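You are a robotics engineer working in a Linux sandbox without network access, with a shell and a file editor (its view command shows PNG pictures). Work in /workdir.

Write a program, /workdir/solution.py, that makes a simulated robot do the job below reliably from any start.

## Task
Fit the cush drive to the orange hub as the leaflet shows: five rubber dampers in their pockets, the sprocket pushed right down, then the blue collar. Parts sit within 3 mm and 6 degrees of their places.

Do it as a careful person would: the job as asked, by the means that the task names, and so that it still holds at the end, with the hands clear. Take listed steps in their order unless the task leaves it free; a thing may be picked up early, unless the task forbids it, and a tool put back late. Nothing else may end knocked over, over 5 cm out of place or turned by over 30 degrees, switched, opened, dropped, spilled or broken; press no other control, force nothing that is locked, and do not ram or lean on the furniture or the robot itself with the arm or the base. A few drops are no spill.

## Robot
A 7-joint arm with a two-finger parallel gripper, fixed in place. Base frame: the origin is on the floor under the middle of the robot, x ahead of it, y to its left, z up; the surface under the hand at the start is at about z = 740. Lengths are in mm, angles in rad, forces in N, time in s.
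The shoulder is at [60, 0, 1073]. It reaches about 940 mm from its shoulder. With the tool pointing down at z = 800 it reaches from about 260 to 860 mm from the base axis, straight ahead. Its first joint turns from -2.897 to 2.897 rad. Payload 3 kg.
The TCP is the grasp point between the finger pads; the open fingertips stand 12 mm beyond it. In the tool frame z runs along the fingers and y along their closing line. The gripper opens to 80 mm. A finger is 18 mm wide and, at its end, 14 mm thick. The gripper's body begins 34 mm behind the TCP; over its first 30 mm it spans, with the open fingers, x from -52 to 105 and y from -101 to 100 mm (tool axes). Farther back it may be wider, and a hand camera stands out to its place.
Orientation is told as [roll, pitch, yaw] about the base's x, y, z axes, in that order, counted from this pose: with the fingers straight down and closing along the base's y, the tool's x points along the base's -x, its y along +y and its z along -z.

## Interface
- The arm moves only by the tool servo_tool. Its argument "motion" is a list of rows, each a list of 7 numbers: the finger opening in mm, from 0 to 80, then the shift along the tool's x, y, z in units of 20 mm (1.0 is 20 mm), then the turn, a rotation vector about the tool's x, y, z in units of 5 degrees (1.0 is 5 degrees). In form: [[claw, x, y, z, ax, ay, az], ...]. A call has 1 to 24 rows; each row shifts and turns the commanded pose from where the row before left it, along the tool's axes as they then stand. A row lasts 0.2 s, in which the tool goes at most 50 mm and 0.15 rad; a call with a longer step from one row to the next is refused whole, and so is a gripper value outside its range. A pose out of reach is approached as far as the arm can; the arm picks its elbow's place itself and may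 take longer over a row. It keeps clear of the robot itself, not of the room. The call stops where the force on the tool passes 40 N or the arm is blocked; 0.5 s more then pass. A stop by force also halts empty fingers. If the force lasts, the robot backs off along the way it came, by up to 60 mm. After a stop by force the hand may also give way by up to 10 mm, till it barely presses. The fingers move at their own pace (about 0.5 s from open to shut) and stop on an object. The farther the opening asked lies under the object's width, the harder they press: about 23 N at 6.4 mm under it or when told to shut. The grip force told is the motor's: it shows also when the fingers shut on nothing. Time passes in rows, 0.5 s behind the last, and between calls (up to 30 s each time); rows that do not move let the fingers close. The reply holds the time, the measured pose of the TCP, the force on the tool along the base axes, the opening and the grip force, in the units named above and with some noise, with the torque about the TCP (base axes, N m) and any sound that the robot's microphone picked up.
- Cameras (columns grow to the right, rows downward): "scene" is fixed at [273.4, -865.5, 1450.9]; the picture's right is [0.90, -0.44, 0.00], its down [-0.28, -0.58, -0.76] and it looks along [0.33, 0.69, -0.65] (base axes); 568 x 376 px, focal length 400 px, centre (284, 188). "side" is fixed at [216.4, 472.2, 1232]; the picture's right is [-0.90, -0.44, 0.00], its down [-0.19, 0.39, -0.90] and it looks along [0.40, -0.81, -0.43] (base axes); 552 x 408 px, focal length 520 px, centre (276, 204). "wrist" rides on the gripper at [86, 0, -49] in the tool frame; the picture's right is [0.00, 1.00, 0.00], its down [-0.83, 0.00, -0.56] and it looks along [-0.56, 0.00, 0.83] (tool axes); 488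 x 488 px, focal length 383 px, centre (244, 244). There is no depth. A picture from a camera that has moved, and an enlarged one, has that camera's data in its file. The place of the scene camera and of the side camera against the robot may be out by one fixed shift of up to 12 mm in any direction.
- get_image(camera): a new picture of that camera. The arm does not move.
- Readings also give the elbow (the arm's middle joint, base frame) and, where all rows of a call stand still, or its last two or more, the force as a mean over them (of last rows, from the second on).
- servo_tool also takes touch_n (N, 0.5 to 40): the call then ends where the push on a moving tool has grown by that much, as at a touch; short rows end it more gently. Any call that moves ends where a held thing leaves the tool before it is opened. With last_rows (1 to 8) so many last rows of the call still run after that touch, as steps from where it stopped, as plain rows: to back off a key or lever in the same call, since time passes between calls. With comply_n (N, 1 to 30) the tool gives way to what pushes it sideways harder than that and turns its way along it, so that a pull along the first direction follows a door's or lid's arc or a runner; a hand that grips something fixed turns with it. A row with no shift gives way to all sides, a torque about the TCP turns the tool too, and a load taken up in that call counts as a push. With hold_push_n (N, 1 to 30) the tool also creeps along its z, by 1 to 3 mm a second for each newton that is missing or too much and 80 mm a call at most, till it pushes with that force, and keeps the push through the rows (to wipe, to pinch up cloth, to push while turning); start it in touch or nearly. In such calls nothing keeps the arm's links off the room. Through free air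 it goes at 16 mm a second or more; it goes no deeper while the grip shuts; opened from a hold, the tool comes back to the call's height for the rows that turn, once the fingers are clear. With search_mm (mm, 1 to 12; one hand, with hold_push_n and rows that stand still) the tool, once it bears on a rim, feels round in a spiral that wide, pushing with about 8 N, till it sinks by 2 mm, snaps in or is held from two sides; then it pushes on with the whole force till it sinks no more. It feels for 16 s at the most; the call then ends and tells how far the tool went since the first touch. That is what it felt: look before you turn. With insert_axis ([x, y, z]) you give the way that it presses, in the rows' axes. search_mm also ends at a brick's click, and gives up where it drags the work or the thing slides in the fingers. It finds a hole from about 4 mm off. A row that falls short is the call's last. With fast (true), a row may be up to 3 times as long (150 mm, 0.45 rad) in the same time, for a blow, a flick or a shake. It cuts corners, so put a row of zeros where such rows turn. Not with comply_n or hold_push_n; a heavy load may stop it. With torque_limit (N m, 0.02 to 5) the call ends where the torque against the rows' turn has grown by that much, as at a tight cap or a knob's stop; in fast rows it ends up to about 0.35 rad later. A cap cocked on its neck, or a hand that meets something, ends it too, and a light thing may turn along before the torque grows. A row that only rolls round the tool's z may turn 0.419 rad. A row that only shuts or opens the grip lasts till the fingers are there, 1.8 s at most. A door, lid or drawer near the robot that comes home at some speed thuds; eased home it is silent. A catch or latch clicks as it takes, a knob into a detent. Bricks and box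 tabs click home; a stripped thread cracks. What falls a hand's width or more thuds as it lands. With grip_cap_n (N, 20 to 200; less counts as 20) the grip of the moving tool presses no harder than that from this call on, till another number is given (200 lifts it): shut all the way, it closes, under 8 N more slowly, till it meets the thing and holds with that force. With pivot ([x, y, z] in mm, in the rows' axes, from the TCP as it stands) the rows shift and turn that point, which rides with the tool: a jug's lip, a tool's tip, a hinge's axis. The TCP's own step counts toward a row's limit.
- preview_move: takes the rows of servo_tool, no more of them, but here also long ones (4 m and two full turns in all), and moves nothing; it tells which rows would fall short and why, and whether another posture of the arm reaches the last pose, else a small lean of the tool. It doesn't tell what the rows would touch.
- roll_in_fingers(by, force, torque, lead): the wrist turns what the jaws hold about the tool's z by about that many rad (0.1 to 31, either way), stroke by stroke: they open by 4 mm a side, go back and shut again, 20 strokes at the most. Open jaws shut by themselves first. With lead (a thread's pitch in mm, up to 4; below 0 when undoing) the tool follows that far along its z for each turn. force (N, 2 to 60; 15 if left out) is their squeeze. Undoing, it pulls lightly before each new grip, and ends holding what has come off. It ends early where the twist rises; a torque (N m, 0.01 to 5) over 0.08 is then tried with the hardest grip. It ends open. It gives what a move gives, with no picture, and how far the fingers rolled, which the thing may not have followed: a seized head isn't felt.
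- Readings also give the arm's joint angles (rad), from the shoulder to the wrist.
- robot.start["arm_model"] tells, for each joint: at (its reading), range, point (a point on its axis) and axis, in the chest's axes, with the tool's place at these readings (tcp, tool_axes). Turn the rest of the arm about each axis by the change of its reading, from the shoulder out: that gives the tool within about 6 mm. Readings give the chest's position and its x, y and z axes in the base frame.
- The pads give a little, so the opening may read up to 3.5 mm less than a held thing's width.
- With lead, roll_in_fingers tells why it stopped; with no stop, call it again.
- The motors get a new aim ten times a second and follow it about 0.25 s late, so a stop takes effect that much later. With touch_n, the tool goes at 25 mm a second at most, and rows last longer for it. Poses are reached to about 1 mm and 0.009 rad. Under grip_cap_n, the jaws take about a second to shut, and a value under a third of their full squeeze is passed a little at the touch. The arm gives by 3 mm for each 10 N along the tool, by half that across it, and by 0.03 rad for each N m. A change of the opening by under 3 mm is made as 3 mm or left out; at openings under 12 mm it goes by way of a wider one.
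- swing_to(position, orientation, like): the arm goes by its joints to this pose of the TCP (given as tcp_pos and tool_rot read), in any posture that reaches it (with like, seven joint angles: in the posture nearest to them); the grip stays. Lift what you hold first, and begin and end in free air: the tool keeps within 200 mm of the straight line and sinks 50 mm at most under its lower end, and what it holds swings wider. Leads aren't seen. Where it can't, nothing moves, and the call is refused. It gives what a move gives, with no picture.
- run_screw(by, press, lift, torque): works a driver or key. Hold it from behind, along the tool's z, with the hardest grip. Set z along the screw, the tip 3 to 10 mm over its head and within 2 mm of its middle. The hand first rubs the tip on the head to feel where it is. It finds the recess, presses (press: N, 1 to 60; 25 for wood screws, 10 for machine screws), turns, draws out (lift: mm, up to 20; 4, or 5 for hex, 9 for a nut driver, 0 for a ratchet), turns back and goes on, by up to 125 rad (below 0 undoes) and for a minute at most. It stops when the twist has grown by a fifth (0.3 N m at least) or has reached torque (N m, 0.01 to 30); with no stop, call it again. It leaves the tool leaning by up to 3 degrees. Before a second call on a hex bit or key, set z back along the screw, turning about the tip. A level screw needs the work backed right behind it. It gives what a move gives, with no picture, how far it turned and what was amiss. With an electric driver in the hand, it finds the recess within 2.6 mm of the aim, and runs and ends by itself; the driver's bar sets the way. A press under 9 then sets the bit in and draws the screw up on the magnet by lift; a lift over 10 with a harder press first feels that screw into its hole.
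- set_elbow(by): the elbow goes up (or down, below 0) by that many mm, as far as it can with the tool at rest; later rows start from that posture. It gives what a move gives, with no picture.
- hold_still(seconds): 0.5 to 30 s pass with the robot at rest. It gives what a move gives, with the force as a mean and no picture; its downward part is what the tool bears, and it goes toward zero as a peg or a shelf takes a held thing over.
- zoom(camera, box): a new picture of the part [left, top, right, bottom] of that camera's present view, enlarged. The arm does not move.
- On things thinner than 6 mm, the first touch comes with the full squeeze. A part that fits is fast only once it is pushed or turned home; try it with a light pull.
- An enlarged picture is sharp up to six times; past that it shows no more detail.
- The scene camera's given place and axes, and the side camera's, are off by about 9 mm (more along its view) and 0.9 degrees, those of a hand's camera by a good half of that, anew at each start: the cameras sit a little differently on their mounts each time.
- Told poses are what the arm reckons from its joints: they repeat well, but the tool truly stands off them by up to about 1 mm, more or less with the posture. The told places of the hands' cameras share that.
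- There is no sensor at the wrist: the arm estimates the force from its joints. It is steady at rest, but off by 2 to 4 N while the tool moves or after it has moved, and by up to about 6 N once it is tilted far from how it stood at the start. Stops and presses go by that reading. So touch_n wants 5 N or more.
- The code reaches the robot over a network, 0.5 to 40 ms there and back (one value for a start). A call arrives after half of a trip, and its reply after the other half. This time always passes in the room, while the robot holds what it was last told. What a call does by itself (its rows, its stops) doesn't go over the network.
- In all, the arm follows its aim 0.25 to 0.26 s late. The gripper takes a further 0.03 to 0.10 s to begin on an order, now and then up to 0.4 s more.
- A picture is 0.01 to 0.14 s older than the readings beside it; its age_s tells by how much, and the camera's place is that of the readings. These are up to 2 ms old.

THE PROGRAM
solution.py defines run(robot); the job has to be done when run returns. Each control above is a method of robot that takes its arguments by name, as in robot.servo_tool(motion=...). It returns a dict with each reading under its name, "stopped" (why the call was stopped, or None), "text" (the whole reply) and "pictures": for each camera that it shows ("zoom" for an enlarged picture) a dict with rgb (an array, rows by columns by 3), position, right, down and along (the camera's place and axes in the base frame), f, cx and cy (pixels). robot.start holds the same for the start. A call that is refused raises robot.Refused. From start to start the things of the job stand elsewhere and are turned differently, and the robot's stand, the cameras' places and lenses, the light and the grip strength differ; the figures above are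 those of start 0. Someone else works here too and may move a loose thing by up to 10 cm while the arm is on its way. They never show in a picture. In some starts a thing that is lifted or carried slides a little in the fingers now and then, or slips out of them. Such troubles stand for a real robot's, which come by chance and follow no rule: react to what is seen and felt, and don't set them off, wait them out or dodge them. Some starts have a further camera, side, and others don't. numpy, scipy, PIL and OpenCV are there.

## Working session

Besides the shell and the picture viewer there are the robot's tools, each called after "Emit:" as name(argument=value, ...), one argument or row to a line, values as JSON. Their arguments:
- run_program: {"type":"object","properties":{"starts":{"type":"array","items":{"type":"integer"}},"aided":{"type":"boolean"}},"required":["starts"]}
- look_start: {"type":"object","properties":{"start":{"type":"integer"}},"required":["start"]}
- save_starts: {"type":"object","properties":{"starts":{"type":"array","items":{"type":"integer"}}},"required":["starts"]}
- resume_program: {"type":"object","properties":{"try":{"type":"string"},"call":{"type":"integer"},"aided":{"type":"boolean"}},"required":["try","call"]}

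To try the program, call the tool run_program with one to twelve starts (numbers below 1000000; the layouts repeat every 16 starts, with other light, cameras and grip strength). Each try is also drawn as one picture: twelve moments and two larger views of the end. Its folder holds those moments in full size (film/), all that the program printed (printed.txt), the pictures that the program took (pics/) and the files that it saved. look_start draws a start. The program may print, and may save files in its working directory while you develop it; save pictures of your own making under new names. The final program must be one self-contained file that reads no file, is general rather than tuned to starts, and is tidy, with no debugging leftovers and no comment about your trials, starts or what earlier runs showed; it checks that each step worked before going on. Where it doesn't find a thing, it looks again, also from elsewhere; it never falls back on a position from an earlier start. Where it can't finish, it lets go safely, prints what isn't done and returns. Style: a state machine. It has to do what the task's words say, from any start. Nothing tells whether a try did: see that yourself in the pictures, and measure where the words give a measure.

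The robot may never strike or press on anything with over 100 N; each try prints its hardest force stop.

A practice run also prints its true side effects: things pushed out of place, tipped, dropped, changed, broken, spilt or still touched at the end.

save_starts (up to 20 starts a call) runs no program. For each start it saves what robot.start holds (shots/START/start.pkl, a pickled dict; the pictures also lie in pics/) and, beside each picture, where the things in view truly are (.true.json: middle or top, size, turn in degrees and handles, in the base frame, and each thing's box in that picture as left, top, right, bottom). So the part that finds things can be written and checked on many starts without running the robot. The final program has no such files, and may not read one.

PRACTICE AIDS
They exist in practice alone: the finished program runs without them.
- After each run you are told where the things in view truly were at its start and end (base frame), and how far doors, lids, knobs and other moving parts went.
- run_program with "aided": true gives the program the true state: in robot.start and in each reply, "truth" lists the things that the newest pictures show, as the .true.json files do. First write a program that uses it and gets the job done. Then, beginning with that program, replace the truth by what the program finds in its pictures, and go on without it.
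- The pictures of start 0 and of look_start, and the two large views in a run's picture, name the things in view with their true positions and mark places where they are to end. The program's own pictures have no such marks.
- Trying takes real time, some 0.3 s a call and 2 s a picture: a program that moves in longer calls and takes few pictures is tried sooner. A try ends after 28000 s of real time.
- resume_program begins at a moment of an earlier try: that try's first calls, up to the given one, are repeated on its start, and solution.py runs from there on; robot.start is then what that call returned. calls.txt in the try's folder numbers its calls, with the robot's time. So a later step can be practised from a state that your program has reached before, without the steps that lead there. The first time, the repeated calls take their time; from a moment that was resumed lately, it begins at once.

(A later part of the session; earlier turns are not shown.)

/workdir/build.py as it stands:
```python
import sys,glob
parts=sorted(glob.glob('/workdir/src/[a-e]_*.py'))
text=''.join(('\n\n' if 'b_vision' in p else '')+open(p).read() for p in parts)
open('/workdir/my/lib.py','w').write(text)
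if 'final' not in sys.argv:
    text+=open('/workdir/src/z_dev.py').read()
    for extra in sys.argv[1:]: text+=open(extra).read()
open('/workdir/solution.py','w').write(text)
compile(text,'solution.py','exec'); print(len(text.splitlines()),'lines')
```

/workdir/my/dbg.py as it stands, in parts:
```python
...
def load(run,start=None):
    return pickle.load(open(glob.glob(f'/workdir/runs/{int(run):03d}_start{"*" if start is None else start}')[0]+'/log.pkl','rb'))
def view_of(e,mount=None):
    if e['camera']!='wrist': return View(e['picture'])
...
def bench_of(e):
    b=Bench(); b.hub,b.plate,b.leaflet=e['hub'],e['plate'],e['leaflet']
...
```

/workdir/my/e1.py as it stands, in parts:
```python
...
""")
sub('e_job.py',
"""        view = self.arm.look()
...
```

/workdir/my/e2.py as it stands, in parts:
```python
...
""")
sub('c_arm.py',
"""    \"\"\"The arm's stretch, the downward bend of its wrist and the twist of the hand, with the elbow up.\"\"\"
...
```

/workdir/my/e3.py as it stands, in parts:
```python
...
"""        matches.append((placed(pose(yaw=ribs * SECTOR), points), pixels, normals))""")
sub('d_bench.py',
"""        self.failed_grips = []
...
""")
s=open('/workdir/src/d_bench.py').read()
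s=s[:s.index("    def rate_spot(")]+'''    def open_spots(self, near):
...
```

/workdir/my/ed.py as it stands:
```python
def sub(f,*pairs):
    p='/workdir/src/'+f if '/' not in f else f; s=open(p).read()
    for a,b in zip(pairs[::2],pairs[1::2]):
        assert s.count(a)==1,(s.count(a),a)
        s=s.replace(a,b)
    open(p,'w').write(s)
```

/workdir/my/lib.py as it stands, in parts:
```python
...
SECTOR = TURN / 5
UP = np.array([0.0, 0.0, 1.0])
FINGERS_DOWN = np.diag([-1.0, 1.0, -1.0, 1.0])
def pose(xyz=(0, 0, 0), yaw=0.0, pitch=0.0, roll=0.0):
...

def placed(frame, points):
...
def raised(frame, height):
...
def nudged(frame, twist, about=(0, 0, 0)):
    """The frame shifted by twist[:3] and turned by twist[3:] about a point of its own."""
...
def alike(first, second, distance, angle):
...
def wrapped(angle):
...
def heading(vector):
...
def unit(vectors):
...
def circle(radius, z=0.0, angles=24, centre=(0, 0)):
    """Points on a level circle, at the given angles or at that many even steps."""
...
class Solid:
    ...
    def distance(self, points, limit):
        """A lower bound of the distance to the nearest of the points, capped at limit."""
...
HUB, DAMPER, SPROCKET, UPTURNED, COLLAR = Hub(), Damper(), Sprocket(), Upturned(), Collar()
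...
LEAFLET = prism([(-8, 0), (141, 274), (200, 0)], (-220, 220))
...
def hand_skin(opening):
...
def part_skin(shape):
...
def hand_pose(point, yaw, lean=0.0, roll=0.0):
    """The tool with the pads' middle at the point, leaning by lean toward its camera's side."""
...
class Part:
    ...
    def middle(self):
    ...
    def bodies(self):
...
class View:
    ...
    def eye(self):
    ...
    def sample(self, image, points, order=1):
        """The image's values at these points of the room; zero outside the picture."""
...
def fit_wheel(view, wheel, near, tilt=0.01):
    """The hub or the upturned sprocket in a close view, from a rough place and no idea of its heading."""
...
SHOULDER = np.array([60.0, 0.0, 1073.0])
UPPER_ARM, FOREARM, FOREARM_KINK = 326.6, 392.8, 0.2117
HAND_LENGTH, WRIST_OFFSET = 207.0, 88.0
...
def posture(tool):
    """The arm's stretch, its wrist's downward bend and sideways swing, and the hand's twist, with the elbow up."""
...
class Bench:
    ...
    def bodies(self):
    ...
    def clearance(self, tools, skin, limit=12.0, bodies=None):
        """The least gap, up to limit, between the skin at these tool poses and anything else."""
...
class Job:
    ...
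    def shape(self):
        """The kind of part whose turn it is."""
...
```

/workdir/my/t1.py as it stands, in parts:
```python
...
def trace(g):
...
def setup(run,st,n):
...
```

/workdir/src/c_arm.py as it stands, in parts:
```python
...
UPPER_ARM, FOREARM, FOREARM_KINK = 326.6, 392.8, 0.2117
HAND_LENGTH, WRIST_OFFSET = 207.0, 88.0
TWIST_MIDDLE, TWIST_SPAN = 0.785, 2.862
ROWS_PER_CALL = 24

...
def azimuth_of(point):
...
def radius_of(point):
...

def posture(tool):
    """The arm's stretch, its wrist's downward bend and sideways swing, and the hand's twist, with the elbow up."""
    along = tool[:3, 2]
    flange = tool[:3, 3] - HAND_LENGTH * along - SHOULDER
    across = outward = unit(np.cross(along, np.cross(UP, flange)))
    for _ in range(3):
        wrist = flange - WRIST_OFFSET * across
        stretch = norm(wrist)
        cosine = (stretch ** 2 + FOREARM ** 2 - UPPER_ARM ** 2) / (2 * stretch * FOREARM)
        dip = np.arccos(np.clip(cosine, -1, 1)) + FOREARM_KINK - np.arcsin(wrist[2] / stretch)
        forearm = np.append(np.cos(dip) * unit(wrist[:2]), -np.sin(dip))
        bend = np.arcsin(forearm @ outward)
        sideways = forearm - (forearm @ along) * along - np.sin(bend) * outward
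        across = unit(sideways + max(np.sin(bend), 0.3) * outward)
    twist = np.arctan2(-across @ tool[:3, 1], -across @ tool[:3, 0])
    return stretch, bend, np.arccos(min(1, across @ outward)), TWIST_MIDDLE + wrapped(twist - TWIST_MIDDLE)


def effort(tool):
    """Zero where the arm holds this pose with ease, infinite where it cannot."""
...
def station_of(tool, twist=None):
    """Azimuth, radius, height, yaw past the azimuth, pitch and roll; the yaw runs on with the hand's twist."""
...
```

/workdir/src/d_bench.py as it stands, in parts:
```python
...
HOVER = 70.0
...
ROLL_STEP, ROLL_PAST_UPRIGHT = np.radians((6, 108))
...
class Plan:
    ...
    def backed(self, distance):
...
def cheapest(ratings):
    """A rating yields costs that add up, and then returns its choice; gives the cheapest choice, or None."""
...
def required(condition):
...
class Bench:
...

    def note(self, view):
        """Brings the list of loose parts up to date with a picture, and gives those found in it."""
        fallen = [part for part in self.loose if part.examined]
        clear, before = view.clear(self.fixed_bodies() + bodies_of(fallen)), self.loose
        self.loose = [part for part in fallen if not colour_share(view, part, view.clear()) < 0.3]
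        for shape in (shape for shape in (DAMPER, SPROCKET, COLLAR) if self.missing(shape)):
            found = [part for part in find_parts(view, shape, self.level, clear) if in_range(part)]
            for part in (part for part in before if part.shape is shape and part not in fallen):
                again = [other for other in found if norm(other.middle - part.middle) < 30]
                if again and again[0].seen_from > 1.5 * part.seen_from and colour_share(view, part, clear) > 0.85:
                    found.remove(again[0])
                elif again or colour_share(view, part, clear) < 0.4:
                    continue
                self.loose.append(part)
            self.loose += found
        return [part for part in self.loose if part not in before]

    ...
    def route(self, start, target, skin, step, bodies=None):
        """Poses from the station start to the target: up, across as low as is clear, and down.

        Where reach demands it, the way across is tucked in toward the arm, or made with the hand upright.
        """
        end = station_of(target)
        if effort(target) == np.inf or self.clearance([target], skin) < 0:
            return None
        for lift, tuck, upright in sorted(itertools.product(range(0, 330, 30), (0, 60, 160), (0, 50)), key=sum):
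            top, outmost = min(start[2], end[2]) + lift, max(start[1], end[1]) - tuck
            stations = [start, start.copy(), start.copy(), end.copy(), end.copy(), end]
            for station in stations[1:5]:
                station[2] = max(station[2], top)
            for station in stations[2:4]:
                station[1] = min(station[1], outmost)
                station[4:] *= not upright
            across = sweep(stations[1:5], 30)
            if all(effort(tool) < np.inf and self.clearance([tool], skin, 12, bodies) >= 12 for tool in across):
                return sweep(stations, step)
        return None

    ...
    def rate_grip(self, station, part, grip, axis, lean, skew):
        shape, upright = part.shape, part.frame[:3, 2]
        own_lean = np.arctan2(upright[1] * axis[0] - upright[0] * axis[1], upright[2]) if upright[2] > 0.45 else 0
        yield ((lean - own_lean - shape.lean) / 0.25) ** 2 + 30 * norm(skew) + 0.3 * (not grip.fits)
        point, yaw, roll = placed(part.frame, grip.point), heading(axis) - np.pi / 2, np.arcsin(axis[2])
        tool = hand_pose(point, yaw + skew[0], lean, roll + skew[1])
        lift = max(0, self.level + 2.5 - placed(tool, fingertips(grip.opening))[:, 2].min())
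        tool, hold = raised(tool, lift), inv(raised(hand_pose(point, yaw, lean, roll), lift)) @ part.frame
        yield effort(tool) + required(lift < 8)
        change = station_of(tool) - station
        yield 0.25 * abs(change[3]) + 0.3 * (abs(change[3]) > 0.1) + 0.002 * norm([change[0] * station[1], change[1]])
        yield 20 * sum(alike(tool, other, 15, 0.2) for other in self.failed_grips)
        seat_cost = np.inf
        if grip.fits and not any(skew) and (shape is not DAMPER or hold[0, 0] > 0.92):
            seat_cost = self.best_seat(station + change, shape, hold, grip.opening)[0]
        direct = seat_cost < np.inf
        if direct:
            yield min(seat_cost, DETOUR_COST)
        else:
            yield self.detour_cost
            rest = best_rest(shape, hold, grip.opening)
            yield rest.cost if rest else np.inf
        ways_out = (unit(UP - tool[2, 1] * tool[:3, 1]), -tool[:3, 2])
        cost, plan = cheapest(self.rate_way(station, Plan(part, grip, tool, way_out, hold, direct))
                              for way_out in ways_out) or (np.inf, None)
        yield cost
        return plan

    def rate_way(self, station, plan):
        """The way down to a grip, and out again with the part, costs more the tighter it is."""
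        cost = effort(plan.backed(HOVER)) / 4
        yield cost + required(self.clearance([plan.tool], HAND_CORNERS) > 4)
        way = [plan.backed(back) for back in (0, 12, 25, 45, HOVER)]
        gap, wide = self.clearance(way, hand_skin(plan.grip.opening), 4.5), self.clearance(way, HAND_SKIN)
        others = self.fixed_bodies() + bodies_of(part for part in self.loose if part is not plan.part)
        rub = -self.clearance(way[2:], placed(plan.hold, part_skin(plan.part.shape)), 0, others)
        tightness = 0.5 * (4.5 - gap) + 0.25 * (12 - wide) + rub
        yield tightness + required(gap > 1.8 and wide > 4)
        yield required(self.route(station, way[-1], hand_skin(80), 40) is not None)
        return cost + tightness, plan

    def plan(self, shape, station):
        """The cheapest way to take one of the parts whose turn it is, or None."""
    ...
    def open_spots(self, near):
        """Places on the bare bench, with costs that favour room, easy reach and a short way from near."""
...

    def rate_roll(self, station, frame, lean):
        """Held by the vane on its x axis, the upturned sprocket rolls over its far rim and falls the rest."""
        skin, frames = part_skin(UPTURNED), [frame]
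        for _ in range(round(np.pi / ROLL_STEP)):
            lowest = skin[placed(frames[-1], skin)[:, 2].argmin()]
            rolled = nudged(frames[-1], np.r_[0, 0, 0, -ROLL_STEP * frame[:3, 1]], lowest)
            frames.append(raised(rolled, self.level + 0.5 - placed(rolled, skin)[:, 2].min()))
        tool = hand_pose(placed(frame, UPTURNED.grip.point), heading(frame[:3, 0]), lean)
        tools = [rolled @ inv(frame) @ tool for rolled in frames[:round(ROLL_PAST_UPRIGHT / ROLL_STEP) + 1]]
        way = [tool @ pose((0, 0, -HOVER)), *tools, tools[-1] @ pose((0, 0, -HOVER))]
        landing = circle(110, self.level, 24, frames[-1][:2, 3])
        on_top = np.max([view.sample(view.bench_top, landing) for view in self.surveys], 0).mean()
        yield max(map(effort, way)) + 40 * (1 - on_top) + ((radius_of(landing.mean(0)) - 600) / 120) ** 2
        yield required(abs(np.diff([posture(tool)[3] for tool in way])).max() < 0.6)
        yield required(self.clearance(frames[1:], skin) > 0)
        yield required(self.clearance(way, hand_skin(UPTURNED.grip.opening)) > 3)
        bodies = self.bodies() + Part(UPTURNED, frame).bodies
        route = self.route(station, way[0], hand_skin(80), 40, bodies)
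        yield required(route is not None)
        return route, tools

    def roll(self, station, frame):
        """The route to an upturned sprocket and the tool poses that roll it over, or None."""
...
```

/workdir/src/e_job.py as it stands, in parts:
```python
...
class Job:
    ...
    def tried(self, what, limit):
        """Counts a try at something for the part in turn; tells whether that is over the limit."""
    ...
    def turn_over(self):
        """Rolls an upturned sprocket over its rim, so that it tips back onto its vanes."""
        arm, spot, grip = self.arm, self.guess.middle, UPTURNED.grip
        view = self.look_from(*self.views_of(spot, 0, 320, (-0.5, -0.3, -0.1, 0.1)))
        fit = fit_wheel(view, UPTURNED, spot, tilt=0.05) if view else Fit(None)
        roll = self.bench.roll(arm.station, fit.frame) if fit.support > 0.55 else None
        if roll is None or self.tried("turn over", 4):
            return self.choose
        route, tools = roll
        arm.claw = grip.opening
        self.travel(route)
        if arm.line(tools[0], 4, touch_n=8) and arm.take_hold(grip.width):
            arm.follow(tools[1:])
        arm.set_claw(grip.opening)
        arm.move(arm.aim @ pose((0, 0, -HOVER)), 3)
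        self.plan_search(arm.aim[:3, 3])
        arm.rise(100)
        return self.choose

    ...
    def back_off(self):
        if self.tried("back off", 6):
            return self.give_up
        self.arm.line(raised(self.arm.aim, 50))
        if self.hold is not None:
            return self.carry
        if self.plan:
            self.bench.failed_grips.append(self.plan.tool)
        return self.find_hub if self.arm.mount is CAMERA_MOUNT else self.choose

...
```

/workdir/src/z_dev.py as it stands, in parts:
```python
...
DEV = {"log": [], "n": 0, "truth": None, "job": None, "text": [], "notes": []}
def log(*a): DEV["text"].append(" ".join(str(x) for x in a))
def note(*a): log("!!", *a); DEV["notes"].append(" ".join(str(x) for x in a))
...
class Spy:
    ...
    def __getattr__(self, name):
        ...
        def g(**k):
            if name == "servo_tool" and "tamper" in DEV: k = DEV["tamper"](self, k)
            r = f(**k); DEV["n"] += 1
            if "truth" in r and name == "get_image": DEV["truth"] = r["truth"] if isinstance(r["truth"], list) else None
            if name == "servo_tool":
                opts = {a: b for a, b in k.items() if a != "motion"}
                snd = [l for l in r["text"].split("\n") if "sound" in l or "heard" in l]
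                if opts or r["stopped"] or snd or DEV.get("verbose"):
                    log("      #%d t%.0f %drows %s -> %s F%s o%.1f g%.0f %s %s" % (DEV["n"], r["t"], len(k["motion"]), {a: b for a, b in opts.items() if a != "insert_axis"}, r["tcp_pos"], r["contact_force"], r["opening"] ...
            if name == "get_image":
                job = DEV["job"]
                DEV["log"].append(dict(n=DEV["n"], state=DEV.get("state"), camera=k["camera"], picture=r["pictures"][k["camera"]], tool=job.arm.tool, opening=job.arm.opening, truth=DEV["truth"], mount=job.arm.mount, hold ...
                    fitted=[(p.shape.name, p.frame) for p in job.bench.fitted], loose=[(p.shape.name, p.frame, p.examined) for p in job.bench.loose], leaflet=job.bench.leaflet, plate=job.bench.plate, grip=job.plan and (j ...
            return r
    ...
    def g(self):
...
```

View /workdir/my/a.png

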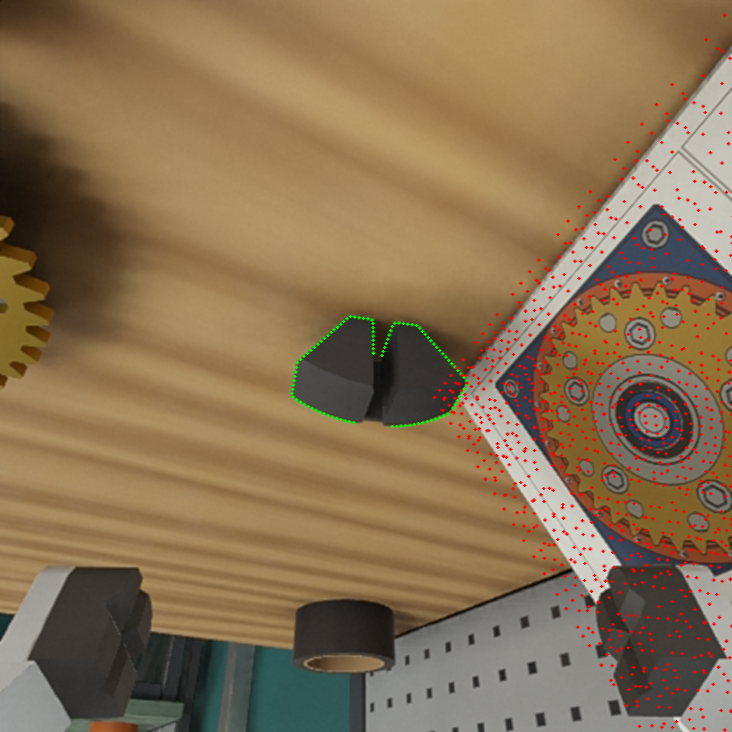

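```bash
cd /workdir && grep -h "^!! after_drop" runs/01[1-3]*/log.txt runs/02[34]*/log.txt | cut -c1-90; grep -rl "leant" runs/*/*.txt | head; cat > my/t2.py <<'EOF'
from t1 import *
import re
def forearm_line(tool):
    along = tool[:3, 2]
    flange = tool[:3, 3] - HAND_LENGTH * along - SHOULDER
    across = outward = unit(np.cross(along, np.cross(UP, flange)))
    for _ in range(3):
        wrist = flange - WRIST_OFFSET * across
        stretch = norm(wrist)
        cosine = (stretch ** 2 + FOREARM ** 2 - UPPER_ARM ** 2) / (2 * stretch * FOREARM)
        dip = np.arccos(np.clip(cosine, -1, 1)) + FOREARM_KINK - np.arcsin(wrist[2] / stretch)
        forearm = np.append(np.cos(dip) * unit(wrist[:2]), -np.sin(dip))
        bend = np.arcsin(forearm @ outward)
        sideways = forearm - (forearm @ along) * along - np.sin(bend) * outward
        across = unit(sideways + max(np.sin(bend), 0.3) * outward)
    return SHOULDER+wrist-np.arange(0,300,20)[:,None]*forearm
L,e,b=setup(25,26,341)
tool=pose([424.6, 457.7, 811.4],1.646,1.147,-0.016)@FINGERS_DOWN
line=forearm_line(tool); print(line[[0,-1]], posture(tool))
for fr,so in b.bodies():
    d=so.distance(placed(inv(fr),line),200)
    if d<150: print('leaflet' if so is LEAFLET else 'axle' if so is HUB.axle else so.high.round(), round(d))
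am=pickle.load(open(glob.glob('/workdir/shots/*/start.pkl')[0],'rb'))['arm_model']
print(am.keys() if isinstance(am,dict) else type(am))
q=[1.374, 1.22, -0.471, 1.049, -0.204, 1.887, -0.66]
T=np.eye(4)
js=am['joints']
for j,a in zip(js,q):
    p=np.array(j['point']); print((placed(T,p)+[0,0,1073]).round(), (T[:3,:3]@j['axis']).round(2))
    R=np.eye(4); R[:3,:3]=Rotation.from_rotvec(np.array(j['axis'])*(a-j['at'])).as_matrix(); R[:3,3]=p-R[:3,:3]@p; T=T@R
gaps=[]
for d in sorted(glob.glob('/workdir/runs/02[34]_start*')):
    L=pickle.load(open(d+'/log.pkl','rb')); g=[]
    for x in L:
        if x['leaflet'] is not None and x['camera']=='wrist':
            t=raised(x['tool'],-70) if x['state']=='approach' else x['tool']
            g.append(bench_of(x).clearance([np.eye(4)],forearm_line(t),200))
    gaps.append(round(min(g)))
print(gaps)
EOF
cd my && python3 t2.py
```

```text
!! after_drop@carry#242 damper z843 hub204
!! after_drop@grasp#89 damper z808 hub189
!! after_drop@carry#251 sprocket z929 hub186
!! after_drop@grasp#186 sprocket z836 hub189
!! after_drop@carry#38 damper z877 hub203
!! after_drop@carry#198 damper z863 hub182
!! after_drop@set_aside#247 damper z806 hub297
!! after_drop@carry#221 damper z818 hub269
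!! after_drop@grasp#237 collar z796 hub388
!! after_drop@carry#259 collar z921 hub275
!! after_drop@set_aside#182 damper z829 hub204
!! after_drop@carry#233 damper z883 hub130
!! after_drop@carry#93 damper z872 hub104
runs/026_start26/printed.txt
[[ 369.35  609.9   967.53]
 [ 266.03  406.19 1129.49]] (np.float64(691.9489733386612), np.float64(1.1127646810617469), np.float64(0.22561997248229057), np.float64(0.48489436480962167))
[72. 72.  0.] 143
axle 135
[19. 35. 28.] 148
[19. -5. 28.] 135
[19. 35. 28.] 135
[19. -5. 28.] 135
dict_keys(['at', 'range', 'point', 'axis', 'slides', 'tcp', 'tool_axes'])Traceback (most recent call last):
  File "/workdir/my/t2.py", line 27, in <module>
    js=am['joints']
       ~~^^^^^^^^^^
KeyError: 'joints'
```

```bash
cd /workdir/my && python3 - <<'EOF'
s=open('t2.py').read()
s=s.replace("js=am['joints']","js=[dict(point=p,axis=a,at=t) for p,a,t in zip(am['point'],am['axis'],am['at'])]; print(am['range'])")
open('t2.py','w').write(s)
EOF
python3 t2.py | tail -12; ls ../runs/026_start26/film
```

```text
[19. 35. 28.] 135
[19. -5. 28.] 135
dict_keys(['at', 'range', 'point', 'axis', 'slides', 'tcp', 'tool_axes'])
[[-2.86234, 2.86234], [-1.72788, 1.72788], [-2.86234, 2.86234], [0.10472, 3.03687], [-2.86234, 2.86234], [-0.57596, 3.12414], [-3.64774, 2.07694]]
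[  60.    0. 1073.] [0. 0. 1.]
[  60.    0. 1073.] [-0.98  0.2   0.  ]
[ 118.  291. 1182.] [0.18 0.92 0.34]
[ 160.  308. 1113.] [-0.84  0.33 -0.43]
[355. 612. 959.] [ 0.53  0.64 -0.55]
[355. 612. 959.] [-0.81  0.18 -0.56]
[416. 548. 852.] [ 0.08 -0.91 -0.41]
[132, 130, 144, 150, 137, 100, 116, 120, 146, 96, 137, 97, 104, 134, 123, 130, 146, 96, 136, 98, 131, 129, 144, 149]
00_0s.png
01_24s.png
02_57s.png
03_80s.png
04_108s.png
05_156s.png
06_194s.png
07_242s.png
08_301s.png
09_379s.png
10_488s.png
11_584s.png
```

View /workdir/runs/026_start26/film.png

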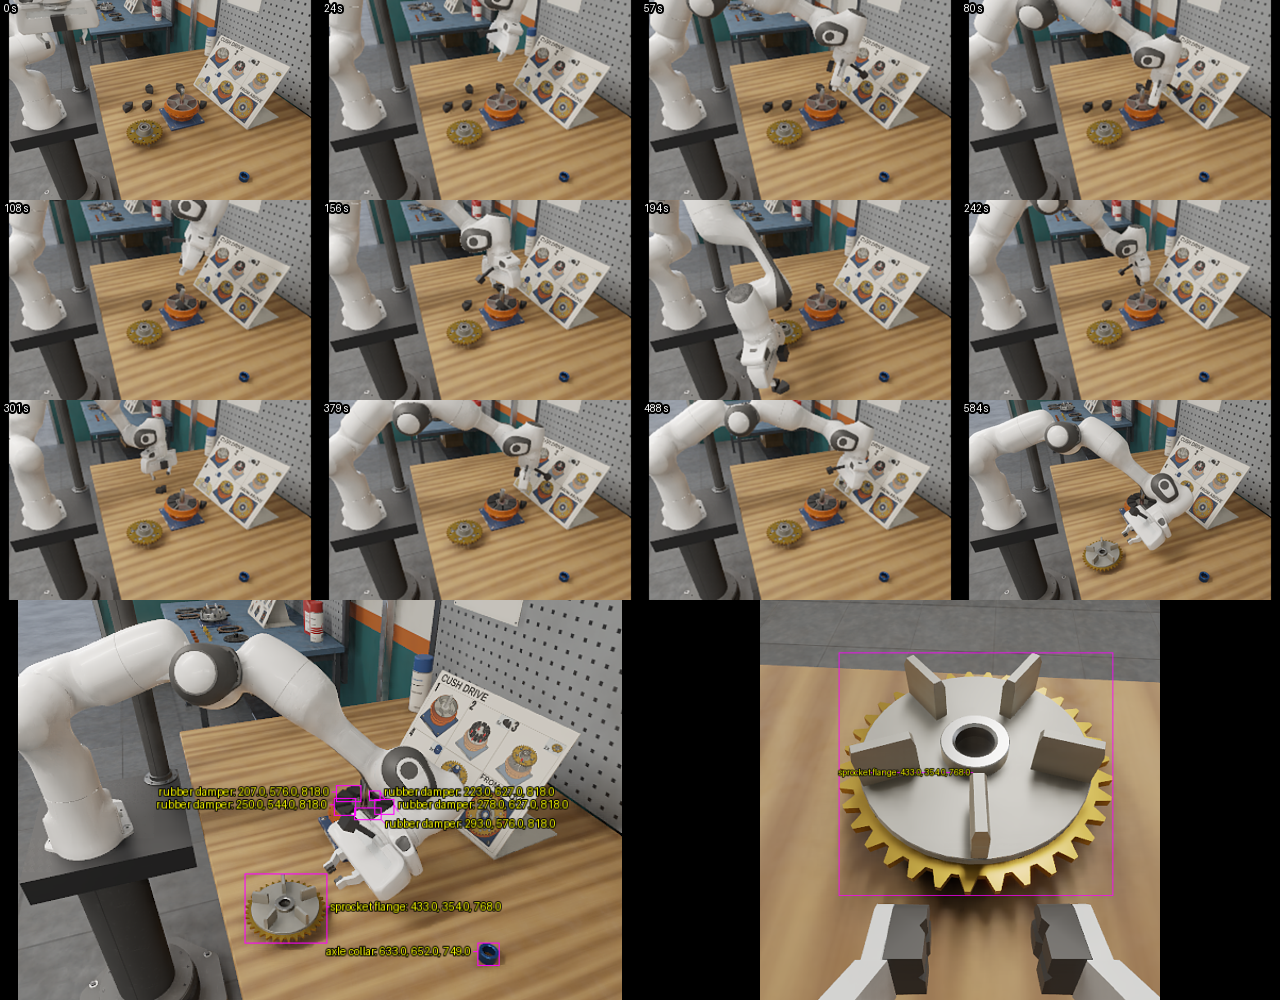

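```bash
cd /workdir && cat > my/p.py <<'EOF'
from ed import sub
sub('c_arm.py',
'''HAND_LENGTH, WRIST_OFFSET = 207.0, 88.0
''','''HAND_LENGTH, WRIST_OFFSET = 207.0, 88.0
FOREARM_RADIUS, FOREARM_BULGE = 66.0, 70.0
''',
'''def posture(tool):
    """The arm's stretch, its wrist's downward bend and sideways swing, and the hand's twist, with the elbow up."""
    along = tool[:3, 2]''','''def limbs(tool):
    """With the elbow up: the wrist from the shoulder, and the directions of the forearm and the wrist's offset.

    The last is given twice: as it is, and as it would be if the wrist did not swing sideways.
    """
    along = tool[:3, 2]''',
'''        across = unit(sideways + max(np.sin(bend), 0.3) * outward)
    twist = np.arctan2(-across @ tool[:3, 1], -across @ tool[:3, 0])
    return stretch, bend, np.arccos(min(1, across @ outward)), TWIST_MIDDLE + wrapped(twist - TWIST_MIDDLE)
''','''        across = unit(sideways + max(np.sin(bend), 0.3) * outward)
    return wrist, forearm, across, outward


def posture(tool):
    """The arm's stretch, its wrist's downward bend and sideways swing, and the hand's twist."""
    wrist, forearm, across, outward = limbs(tool)
    twist = TWIST_MIDDLE + wrapped(np.arctan2(-across @ tool[:3, 1], -across @ tool[:3, 0]) - TWIST_MIDDLE)
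    return norm(wrist), np.arcsin(forearm @ outward), np.arccos(min(1, across @ outward)), twist


def forearm_core(tool):
    """Points along the middle of the forearm, and of the bulge beside its wrist end."""
    wrist, forearm, across, _ = limbs(tool)
    line = SHOULDER + wrist - np.arange(0, 280, 35)[:, None] * forearm
    return np.vstack([line, line[:5] + FOREARM_BULGE * np.cross(across, tool[:3, 2])])
''',
'''        bend = np.arcsin(forearm @ outward)
        sideways = forearm - (forearm @ along) * along - np.sin(bend) * outward
        across = unit(sideways + max(np.sin(bend), 0.3) * outward)
''','''        sideways = forearm - (forearm @ along) * along - (forearm @ outward) * outward
        across = unit(sideways + max(forearm @ outward, 0.3) * outward)
''')
sub('z_dev.py',
'''            if name == "servo_tool":
                opts''','''            for line in r["text"].split("\\n"):
                if "leant" in line or "touch" in line and "arm" in line and "stopped" not in line: note("LEANT#%d %s" % (DEV["n"], DEV.get("state")), line)
            if name == "servo_tool":
                opts''')
EOF
(cd my && python3 p.py) && python3 build.py && cat > my/t2.py <<'EOF'
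from t1 import *
L,e,b=setup(25,26,341)
tool=pose([424.6, 457.7, 811.4],1.646,1.147,-0.016)@FINGERS_DOWN
print(b.clearance([np.eye(4)],forearm_core(tool),200))
for d in sorted(glob.glob('/workdir/runs/02[34]_start*')):
    L=pickle.load(open(d+'/log.pkl','rb')); g=[]
    for x in L:
        if x['leaflet'] is not None and x['camera']=='wrist':
            t=raised(x['tool'],-70) if x['state']=='approach' else x['tool']
            bb=bench_of(x); core=forearm_core(t)
            dd,so=min(((so.distance(placed(inv(fr),core),200),so) for fr,so in bb.bodies()),key=lambda a:a[0])
            g.append((round(dd),x['state'],x['n'],'leaflet' if so is LEAFLET else 'axle' if so is HUB.axle else 'other'))
    print(d[14:],sorted(g)[:2])
EOF
cd my && python3 t2.py
```

```text
1936 lines
67.20016316962324
023_start100 [(125, 'approach', 194, 'axle'), (133, 'approach', 137, 'axle')]
023_start101 [(128, 'approach', 363, 'other'), (129, 'approach', 335, 'axle')]
023_start102 [(118, 'approach', 195, 'other'), (144, 'approach', 56, 'other')]
023_start103 [(148, 'approach', 128, 'other'), (151, 'approach', 179, 'other')]
023_start104 [(122, 'approach', 297, 'other'), (137, 'approach', 31, 'other')]
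023_start105 [(100, 'approach', 86, 'axle'), (115, 'approach', 133, 'axle')]
023_start106 [(107, 'approach', 247, 'other'), (108, 'approach', 232, 'other')]
023_start107 [(106, 'approach', 268, 'other'), (108, 'approach', 223, 'axle')]
023_start96 [(128, 'approach', 189, 'axle'), (131, 'approach', 217, 'other')]
023_start97 [(94, 'approach', 86, 'axle'), (108, 'approach', 180, 'other')]
023_start98 [(137, 'approach', 145, 'other'), (141, 'approach', 90, 'other')]
023_start99 [(72, 'approach', 213, 'axle'), (112, 'grasp', 220, 'axle')]
024_start108 [(112, 'approach', 102, 'axle'), (131, 'grasp', 109, 'axle')]
024_start109 [(104, 'approach', 191, 'axle'), (113, 'approach', 220, 'other')]
024_start110 [(121, 'approach', 205, 'axle'), (123, 'approach', 110, 'other')]
024_start111 [(130, 'approach', 130, 'other'), (135, 'approach', 260, 'other')]
024_start112 [(128, 'approach', 186, 'axle'), (130, 'approach', 214, 'other')]
024_start113 [(94, 'approach', 84, 'axle'), (108, 'approach', 178, 'other')]
024_start114 [(136, 'approach', 140, 'other'), (139, 'approach', 85, 'other')]
024_start115 [(73, 'approach', 237, 'axle'), (112, 'grasp', 244, 'axle')]
024_start116 [(132, 'approach', 139, 'axle'), (138, 'approach', 183, 'axle')]
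024_start117 [(128, 'approach', 198, 'axle'), (128, 'approach', 226, 'other')]
024_start118 [(118, 'approach', 212, 'other'), (144, 'approach', 57, 'other')]
024_start119 [(148, 'approach', 112, 'other'), (156, 'approach', 237, 'other')]
```

```bash
cd /workdir && cat > my/p.py <<'EOF'
from ed import sub
sub('c_arm.py','FOREARM_RADIUS, FOREARM_BULGE = 66.0, 70.0','FOREARM_RADIUS, FOREARM_BULGE = 60.0, 70.0')
sub('d_bench.py',
'''    def note(self, view):''','''    def crowding(self, tools):
        """A cost that grows as the forearm comes near anything at these tool poses."""
        core = np.vstack([forearm_core(tool) for tool in tools])
        gap = self.clearance([np.eye(4)], core, FOREARM_RADIUS + 35) - FOREARM_RADIUS
        return (35 - gap) / 6 + required(gap > 10)

    def note(self, view):''',
'''        if effort(target) == np.inf or self.clearance([target], skin) < 0:
            return None
''','''        if effort(target) + self.crowding([target]) == np.inf or self.clearance([target], skin) < 0:
            return None
''',
'''            if all(effort(tool) < np.inf and self.clearance([tool], skin, 12, bodies) >= 12 for tool in across):
''','''            if all(effort(tool) < np.inf and self.clearance([tool], skin, 12, bodies) >= 12
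                   and self.crowding([tool]) < np.inf for tool in across):
''',
'''        cost = effort(plan.backed(HOVER)) / 4
''','''        cost = effort(plan.backed(HOVER)) / 4 + self.crowding([plan.tool])
''',
'''        yield effort(tool)
        if shape is DAMPER and not rest.regrips:''','''        yield effort(tool) + self.crowding([tool])
        if shape is DAMPER and not rest.regrips:''')
s=open('/workdir/src/d_bench.py').read()
s=s[:s.index('    def rate_roll(')]+'''    def rate_handling(self, station, frames, yaw, lean):
        """The hand takes the upturned sprocket by the vane on its x axis, and moves it through the frames."""
        grip, frame = UPTURNED.grip, frames[0]
        hold = inv(frame) @ hand_pose(placed(frame, grip.point), heading(frame[:3, 0]) + yaw, lean)
        tools = [moved @ hold for moved in frames]
        way = [tools[0] @ pose((0, 0, -HOVER)), *tools, tools[-1] @ pose((0, 0, -HOVER))]
        cost = max(map(effort, way))
        yield cost + required(cost < 12 and abs(np.diff([posture(tool)[3] for tool in way])).max() < 0.6)
        yield self.crowding(way) + required(self.clearance(way, hand_skin(grip.opening)) > 3)
        route = self.route(station, way[0], hand_skin(80), 40, self.bodies() + Part(UPTURNED, frame).bodies)
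        yield required(route is not None)
        return route, tools

    def rate_roll(self, station, frame):
        """The sprocket rolls over the rim opposite its x axis till it is past upright, and falls the rest."""
        skin, frames = part_skin(UPTURNED), [frame]
        for _ in range(round(np.pi / ROLL_STEP)):
            lowest = skin[placed(frames[-1], skin)[:, 2].argmin()]
            rolled = nudged(frames[-1], np.r_[0, 0, 0, -ROLL_STEP * frame[:3, 1]], lowest)
            frames.append(raised(rolled, self.level + 0.5 - placed(rolled, skin)[:, 2].min()))
        landing = circle(110, self.level, 24, frames[-1][:2, 3])
        on_top = np.max([view.sample(view.bench_top, landing) for view in self.surveys], 0).mean()
        yield ((radius_of(landing.mean(0)) - 600) / 120) ** 2 + required(on_top > 0.9)
        yield required(self.clearance(frames[1:], skin) > 0)
        moves = cheapest(self.rate_handling(station, frames[:round(ROLL_PAST_UPRIGHT / ROLL_STEP) + 1], 0, lean)
                         for lean in np.radians(np.arange(-66, -35, 6)))
        yield required(moves is not None)
        return moves

    def rate_drag(self, station, frame, cost, spot):
        """The sprocket slides to a spot where it can be rolled, with the vane on its x axis side on to the arm."""
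        turn = wrapped(azimuth_of(spot) + np.pi / 2 - heading(frame[:3, 0]))
        yield cost + abs(turn) + required(abs(turn) < SECTOR)
        twist = np.r_[(spot - frame[:3, 3])[:2], 0, 0, 0, turn]
        count = int(max(norm(twist[:3]) / 8, abs(turn) / 0.04)) + 3
        frames = [nudged(frame, twist * k / count) for k in range(count + 1)]
        yield required(self.clearance([raised(moved, 5) for moved in frames[2:]], part_skin(UPTURNED)) > 0)
        yield required(cheapest([self.rate_roll(station, frames[-1])]) is not None)
        moves = cheapest(self.rate_handling(station, [moved @ pose(yaw=k * SECTOR) for moved in frames], yaw, lean)
                         for lean in np.radians((0, -15, 15, -30, 30)) for k in range(5) for yaw in (0, np.pi))
        yield required(moves is not None)
        return moves

    def righting(self, station, frame):
        """The route to an upturned sprocket and the tool poses that roll it over, or else drag it; or None."""
        frames = [frame @ pose(yaw=k * SECTOR) for k in range(5)]
        return (cheapest(self.rate_roll(station, frame) for frame in frames)
                or cheapest(self.rate_drag(station, frame, cost, spot)
                            for cost, spot in self.open_spots(frame[:3, 3]) for frame in frames))
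'''
open('/workdir/src/d_bench.py','w').write(s)
sub('e_job.py',
'''        """Rolls an upturned sprocket over its rim, so that it tips back onto its vanes."""''',
'''        """Rolls an upturned sprocket back onto its vanes, or first drags it to where there is room for that."""''',
'''        roll = self.bench.roll(arm.station, fit.frame) if fit.support > 0.55 else None
        if roll is None or self.tried("turn over", 4):
            return self.choose
        route, tools = roll
''','''        moves = self.bench.righting(arm.station, fit.frame) if fit.support > 0.55 else None
        if moves is None or self.tried("turn over", 6):
            return self.choose
        route, tools = moves
''',
'''        self.arm.line(raised(self.arm.aim, 50))
        if self.hold is not None:
            return self.carry
''','''        self.arm.line(raised(self.arm.aim, 50))
        if self.hold is not None:
            return self.carry
        del self.lookouts[:1]
''')
EOF
(cd my && python3 p.py) && python3 build.py && cat > my/t2.py <<'EOF'
from t1 import *
import time
for st,n in ((25,359),(26,341)):
    L,e,b=setup(25,st,n); v=view_of(e)
    fit=fit_wheel(v,UPTURNED,e['guess'][1][:3,3],tilt=0.05); s=station_of(e['tool'])
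    t=time.time(); m=b.righting(s,fit.frame); print(st,time.time()-t, m and (len(m[1]),station_of(m[1][0]),station_of(m[1][-1])))
    rng=np.random.default_rng(1); c=Counter()
    for _ in range(25):
        fr=pose(b.hub[:3,3]*[1,1,0]+[*rng.uniform(-300,300,2),772.5],rng.uniform(0,7))
        if b.clearance([raised(fr,5)],part_skin(UPTURNED))<=0 or not 350<radius_of(fr[:3,3])<900: continue
        t=time.time(); m=b.righting(s,fr); k='none' if m is None else 'roll' if len(m[1])==19 and not alike(m[1][0],m[1][-1],1e3,1.5) else 'drag'
        c[k]+=1
        if k=='none' or time.time()-t>8: print('  ',k,'r%.0f'%radius_of(fr[:3,3]),(fr[:3,3]-b.hub[:3,3]).round(),'%.0fs'%(time.time()-t),flush=True)
    print(c)
EOF
cd my && OMP_NUM_THREADS=1 timeout 570 python3 t2.py
```

```text
1968 lines
25 3.09039568901062 (18, array([  0.16, 694.11, 791.16,   2.03,   0.  ,   0.  ]), array([  0.1 , 681.88, 791.16,   1.5 ,   0.  ,   0.  ]))
Counter({'drag': 18, 'roll': 1})
26 2.793242931365967 (75, array([  0.73, 466.62, 788.5 ,   0.31,   0.26,   0.  ]), array([  1.89, 532.41, 788.5 ,  -0.34,   0.26,  -0.  ]))
   none r661 [197. -54. -52.] 18s
   none r862 [277. 135. -52.] 20s
   none r748 [166.  68. -52.] 15s
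   none r691 [237. -46. -52.] 24s
Counter({'drag': 9, 'none': 4, 'roll': 2})
```

```bash
cd /workdir && cat > my/t2.py <<'EOF'
from t1 import *
import time
L,e,b=setup(25,26,341); s=station_of(e['tool'])
print([ (p.shape.name,p.middle.round()) for p in b.loose])
for cost,spot in sorted(b.open_spots(np.array([487,544,772.])),key=lambda a:a[0]):
    if azimuth_of(spot)>azimuth_of(b.hub[:3,3]): continue
    fr=pose(spot+[0,0,32.5],azimuth_of(spot)+np.pi/2)
    tr=trace(b.rate_roll(s,fr))[0]
    extra=''
    if len(tr)==3:
        skin, frames = part_skin(UPTURNED), [fr]
        for _ in range(18):
            lowest = skin[placed(frames[-1], skin)[:, 2].argmin()]
            rolled = nudged(frames[-1], np.r_[0, 0, 0, -ROLL_STEP * fr[:3, 1]], lowest)
            frames.append(raised(rolled, b.level + 0.5 - placed(rolled, skin)[:, 2].min()))
        extra=[trace(b.rate_handling(s,frames,0,l))[0] for l in np.radians((-66,-54,-36))]
    print('%.1f'%cost,spot[:2].round(),'r%.0f'%radius_of(spot),tr,extra)
EOF
cd my && OMP_NUM_THREADS=1 timeout 570 python3 t2.py
```

```text
[('collar', array([634., 654., 749.]))]
0.4 [480. 400.] r580 [inf] 
0.5 [518. 356.] r580 [inf] 
0.6 [551. 308.] r580 [inf] 
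0.8 [517. 434.] r630 [inf] 
0.9 [558. 386.] r630 [inf] 
1.1 [479. 325.] r530 [inf] 
1.1 [594. 335.] r630 [inf] 
1.1 [504. 515.] r680 [0.7, 0.0, inf] [[0.5, inf], [1.1, inf], [inf]]
1.3 [553. 468.] r680 [inf] 
1.3 [471. 477.] r630 [0.2, 0.0, inf] [[0.0, inf], [0.0, inf], [0.7, inf]]
1.4 [444. 365.] r530 [inf] 
1.4 [597. 417.] r680 [inf] 
1.6 [408. 331.] r480 [inf] 
1.6 [636. 361.] r680 [inf] 
1.8 [669. 302.] r680 [inf] 
1.8 [479. 598.] r730 [1.5, 0.0, inf] [[inf], [inf], [inf]]
2.0 [637. 448.] r730 [inf] 
2.1 [678. 388.] r730 [inf] 
2.3 [714. 324.] r730 [inf] 
2.4 [589. 503.] r730 [1.5, 0.0, inf] [[inf], [inf], [inf]]
3.1 [438. 440.] r580 [inf] 
3.3 [450. 557.] r680 [0.7, 0.0, inf] [[0.5, inf], [1.1, inf], [inf]]
3.4 [536. 553.] r730 [1.5, 0.0, inf] [[inf], [inf], [inf]]
4.7 [421. 516.] r630 [0.2, 0.0, inf] [[0.0, inf], [0.0, inf], [0.7, inf]]
6.1 [417. 637.] r730 [1.5, 0.0, inf] [[inf], [inf], [inf]]
7.2 [392. 593.] r680 [0.7, 0.0, inf] [[0.5, inf], [1.1, inf], [inf]]
```

```bash
cd /workdir && cat > my/p.py <<'EOF'
from ed import sub
sub('d_bench.py',
'''        moves = cheapest(self.rate_handling(station, frames[:round(ROLL_PAST_UPRIGHT / ROLL_STEP) + 1], 0, lean)
                         for lean in np.radians(np.arange(-66, -35, 6)))
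''','''        held = frames[:round(ROLL_PAST_UPRIGHT / ROLL_STEP) + 1]
        moves = cheapest(self.rate_handling(station, held, yaw, -lean * np.cos(yaw))
                         for lean in np.radians(np.arange(36, 67, 6)) for yaw in (0, np.pi))
''',
'''        turn = wrapped(azimuth_of(spot) + np.pi / 2 - heading(frame[:3, 0]))
        yield cost + abs(turn) + required(abs(turn) < SECTOR)
''','''        turn = (azimuth_of(spot) - heading(frame[:3, 0])) % np.pi - np.pi / 2
        yield cost + abs(turn) + required(abs(turn) < SECTOR / 2)
''')
EOF
(cd my && python3 p.py) && python3 build.py && cat > my/t2.py <<'EOF'
from t1 import *
import time
for st,n in ((25,359),(26,341)):
    L,e,b=setup(25,st,n); v=view_of(e)
    fit=fit_wheel(v,UPTURNED,e['guess'][1][:3,3],tilt=0.05); s=station_of(e['tool'])
    t=time.time(); m=b.righting(s,fit.frame); print(st,time.time()-t, m and (len(m[1]),station_of(m[1][0]),station_of(m[1][-1])))
    rng=np.random.default_rng(1); c=Counter()
    for _ in range(25):
        fr=pose(b.hub[:3,3]*[1,1,0]+[*rng.uniform(-300,300,2),772.5],rng.uniform(0,7))
        if b.clearance([raised(fr,5)],part_skin(UPTURNED))<=0 or not 350<radius_of(fr[:3,3])<900: continue
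        t=time.time(); m=b.righting(s,fr); k='none' if m is None else 'roll' if len(m[1])==19 and not alike(m[1][0],m[1][-1],1e3,1.5) else 'drag'
        c[k]+=1
        if k=='none' or time.time()-t>8: print('  ',k,'r%.0f'%radius_of(fr[:3,3]),(fr[:3,3]-b.hub[:3,3]).round(),'%.0fs'%(time.time()-t),flush=True)
    print(c)
EOF
cd my && OMP_NUM_THREADS=1 timeout 570 python3 t2.py
```

```text
1969 lines
25 2.055928945541382 (26, array([  0.15, 753.26, 791.26,   0.79,   0.  ,   0.  ]), array([ -0.01, 611.35, 791.26,   0.87,   0.  ,   0.  ]))
Counter({'drag': 17, 'roll': 2})
26 1.6297364234924316 (14, array([  0.73, 563.62, 789.01,  -0.32,   0.26,  -0.  ]), array([  0.63, 629.37, 789.01,  -0.29,   0.26,  -0.  ]))
Counter({'drag': 11, 'roll': 4})
```

```bash
cd /workdir && cat my/t_fall.py; grep -n "look_alikes" -r src my/*.py | grep -v lib.py
```

```text
from dbg import *
import glob,time,os
def cases(minrun=14):
    out=[]
    for d in sorted(glob.glob('/workdir/runs/*_start*')):
        if int(d.split('/')[-1][:3])<minrun: continue
        try: L=pickle.load(open(d+'/log.pkl','rb'))
        except Exception: continue
        for k,g in itertools.groupby(L,key=lambda e:(e['state'],e.get('guess') and tuple(e['guess'][1][:3,3]))):
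            g=list(g)
            if k[0]=='examine' and len(g)>1: out.append((d[14:],g))
    return out
def truth_of(g,name,near):
    th=[t for e in g for t in (e['truth'] or []) if name in t['name']]
    return min(th,key=lambda t:norm((np.array(t['centre'])-near)[:2])) if th else None
def run_case(c):
    d,g=c; e=g[0]; shape=SH[e['guess'][0]]; guess=Part(shape,e['guess'][1]); b=bench_of(e); views=[view_of(x) for x in g]
    t=time.process_time(); f=fit_fallen(views,guess,b.level,b.bodies(),b.look_alikes(shape)); t=time.process_time()-t; f=Fit(guess.frame) if f is None else Fit(f,1,1)
    mid=placed(f.frame,shape.middle if shape is not SPROCKET else (0,0,28)); tr=truth_of(g,shape.name,guess.middle)
    return f,views,shape,'%s #%d %s %dv guess%s sup%.2f vis%.2f %s t%.0f | %s t%s err%.1f cpu%.1f'%(d,g[-1]['n'],shape.name[0],len(g),np.round(guess.middle),f.support,f.visible,np.round(mid),np.degrees(tilt_of(f.frame)),tr and tr['centre'],tr and tr['tilt'],norm(mid-tr['centre']) if tr else -1,t)
if __name__=='__main__':
    from multiprocessing import Pool
    C=cases(int(sys.argv[1])); K=[int(a) for a in sys.argv[2:]] or range(len(C))
    def f(k): return str(k)+' '+run_case(C[k])[3]
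    cv2.setNumThreads(1)
    with Pool(2) as p:
        for s in p.imap(f,K): print(s)
src/b_vision.py:375:def fit_fallen(views, guess, level, bodies, look_alikes):
src/b_vision.py:379:    free = {view: depth * ~view.cover(look_alikes, 1) for view, depth in depths.items()}
src/b_vision.py:383:        image = 1.0 * (colour & ~view.cover(look_alikes, 2)) - ~(colour | view.colours["dark"])
src/d_bench.py:107:    def look_alikes(self, shape):
src/d_bench.py:149:        colour = view.colours[shape.colour] & view.clear(self.look_alikes(shape)) & (view.bench_top | on_hub)
src/e_job.py:234:        frame = fit_fallen(views, self.guess, bench.level, bench.bodies(), bench.look_alikes(shape)) if views else None
my/e3.py:136:def fit_fallen(views, guess, level, bodies, look_alikes):
my/e3.py:140:    evidence = {view: np.where(view.colours[shape.colour] & ~view.cover(look_alikes, 2), 1.0,
my/e3.py:166:    depths = {view: depth * ~view.cover(look_alikes, 1) for view, depth in depths.items()}
my/e3.py:210:"""    def clearance(self,""","""    def look_alikes(self, shape):
my/e3.py:222:        colour = view.colours[shape.colour] & view.clear(self.look_alikes(shape))
my/t_fall.py:18:    t=time.process_time(); f=fit_fallen(views,guess,b.level,b.bodies(),b.look_alikes(shape)); t=time.process_time()-t; f=Fit(guess.frame) if f is None else Fit(f,1,1)
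```

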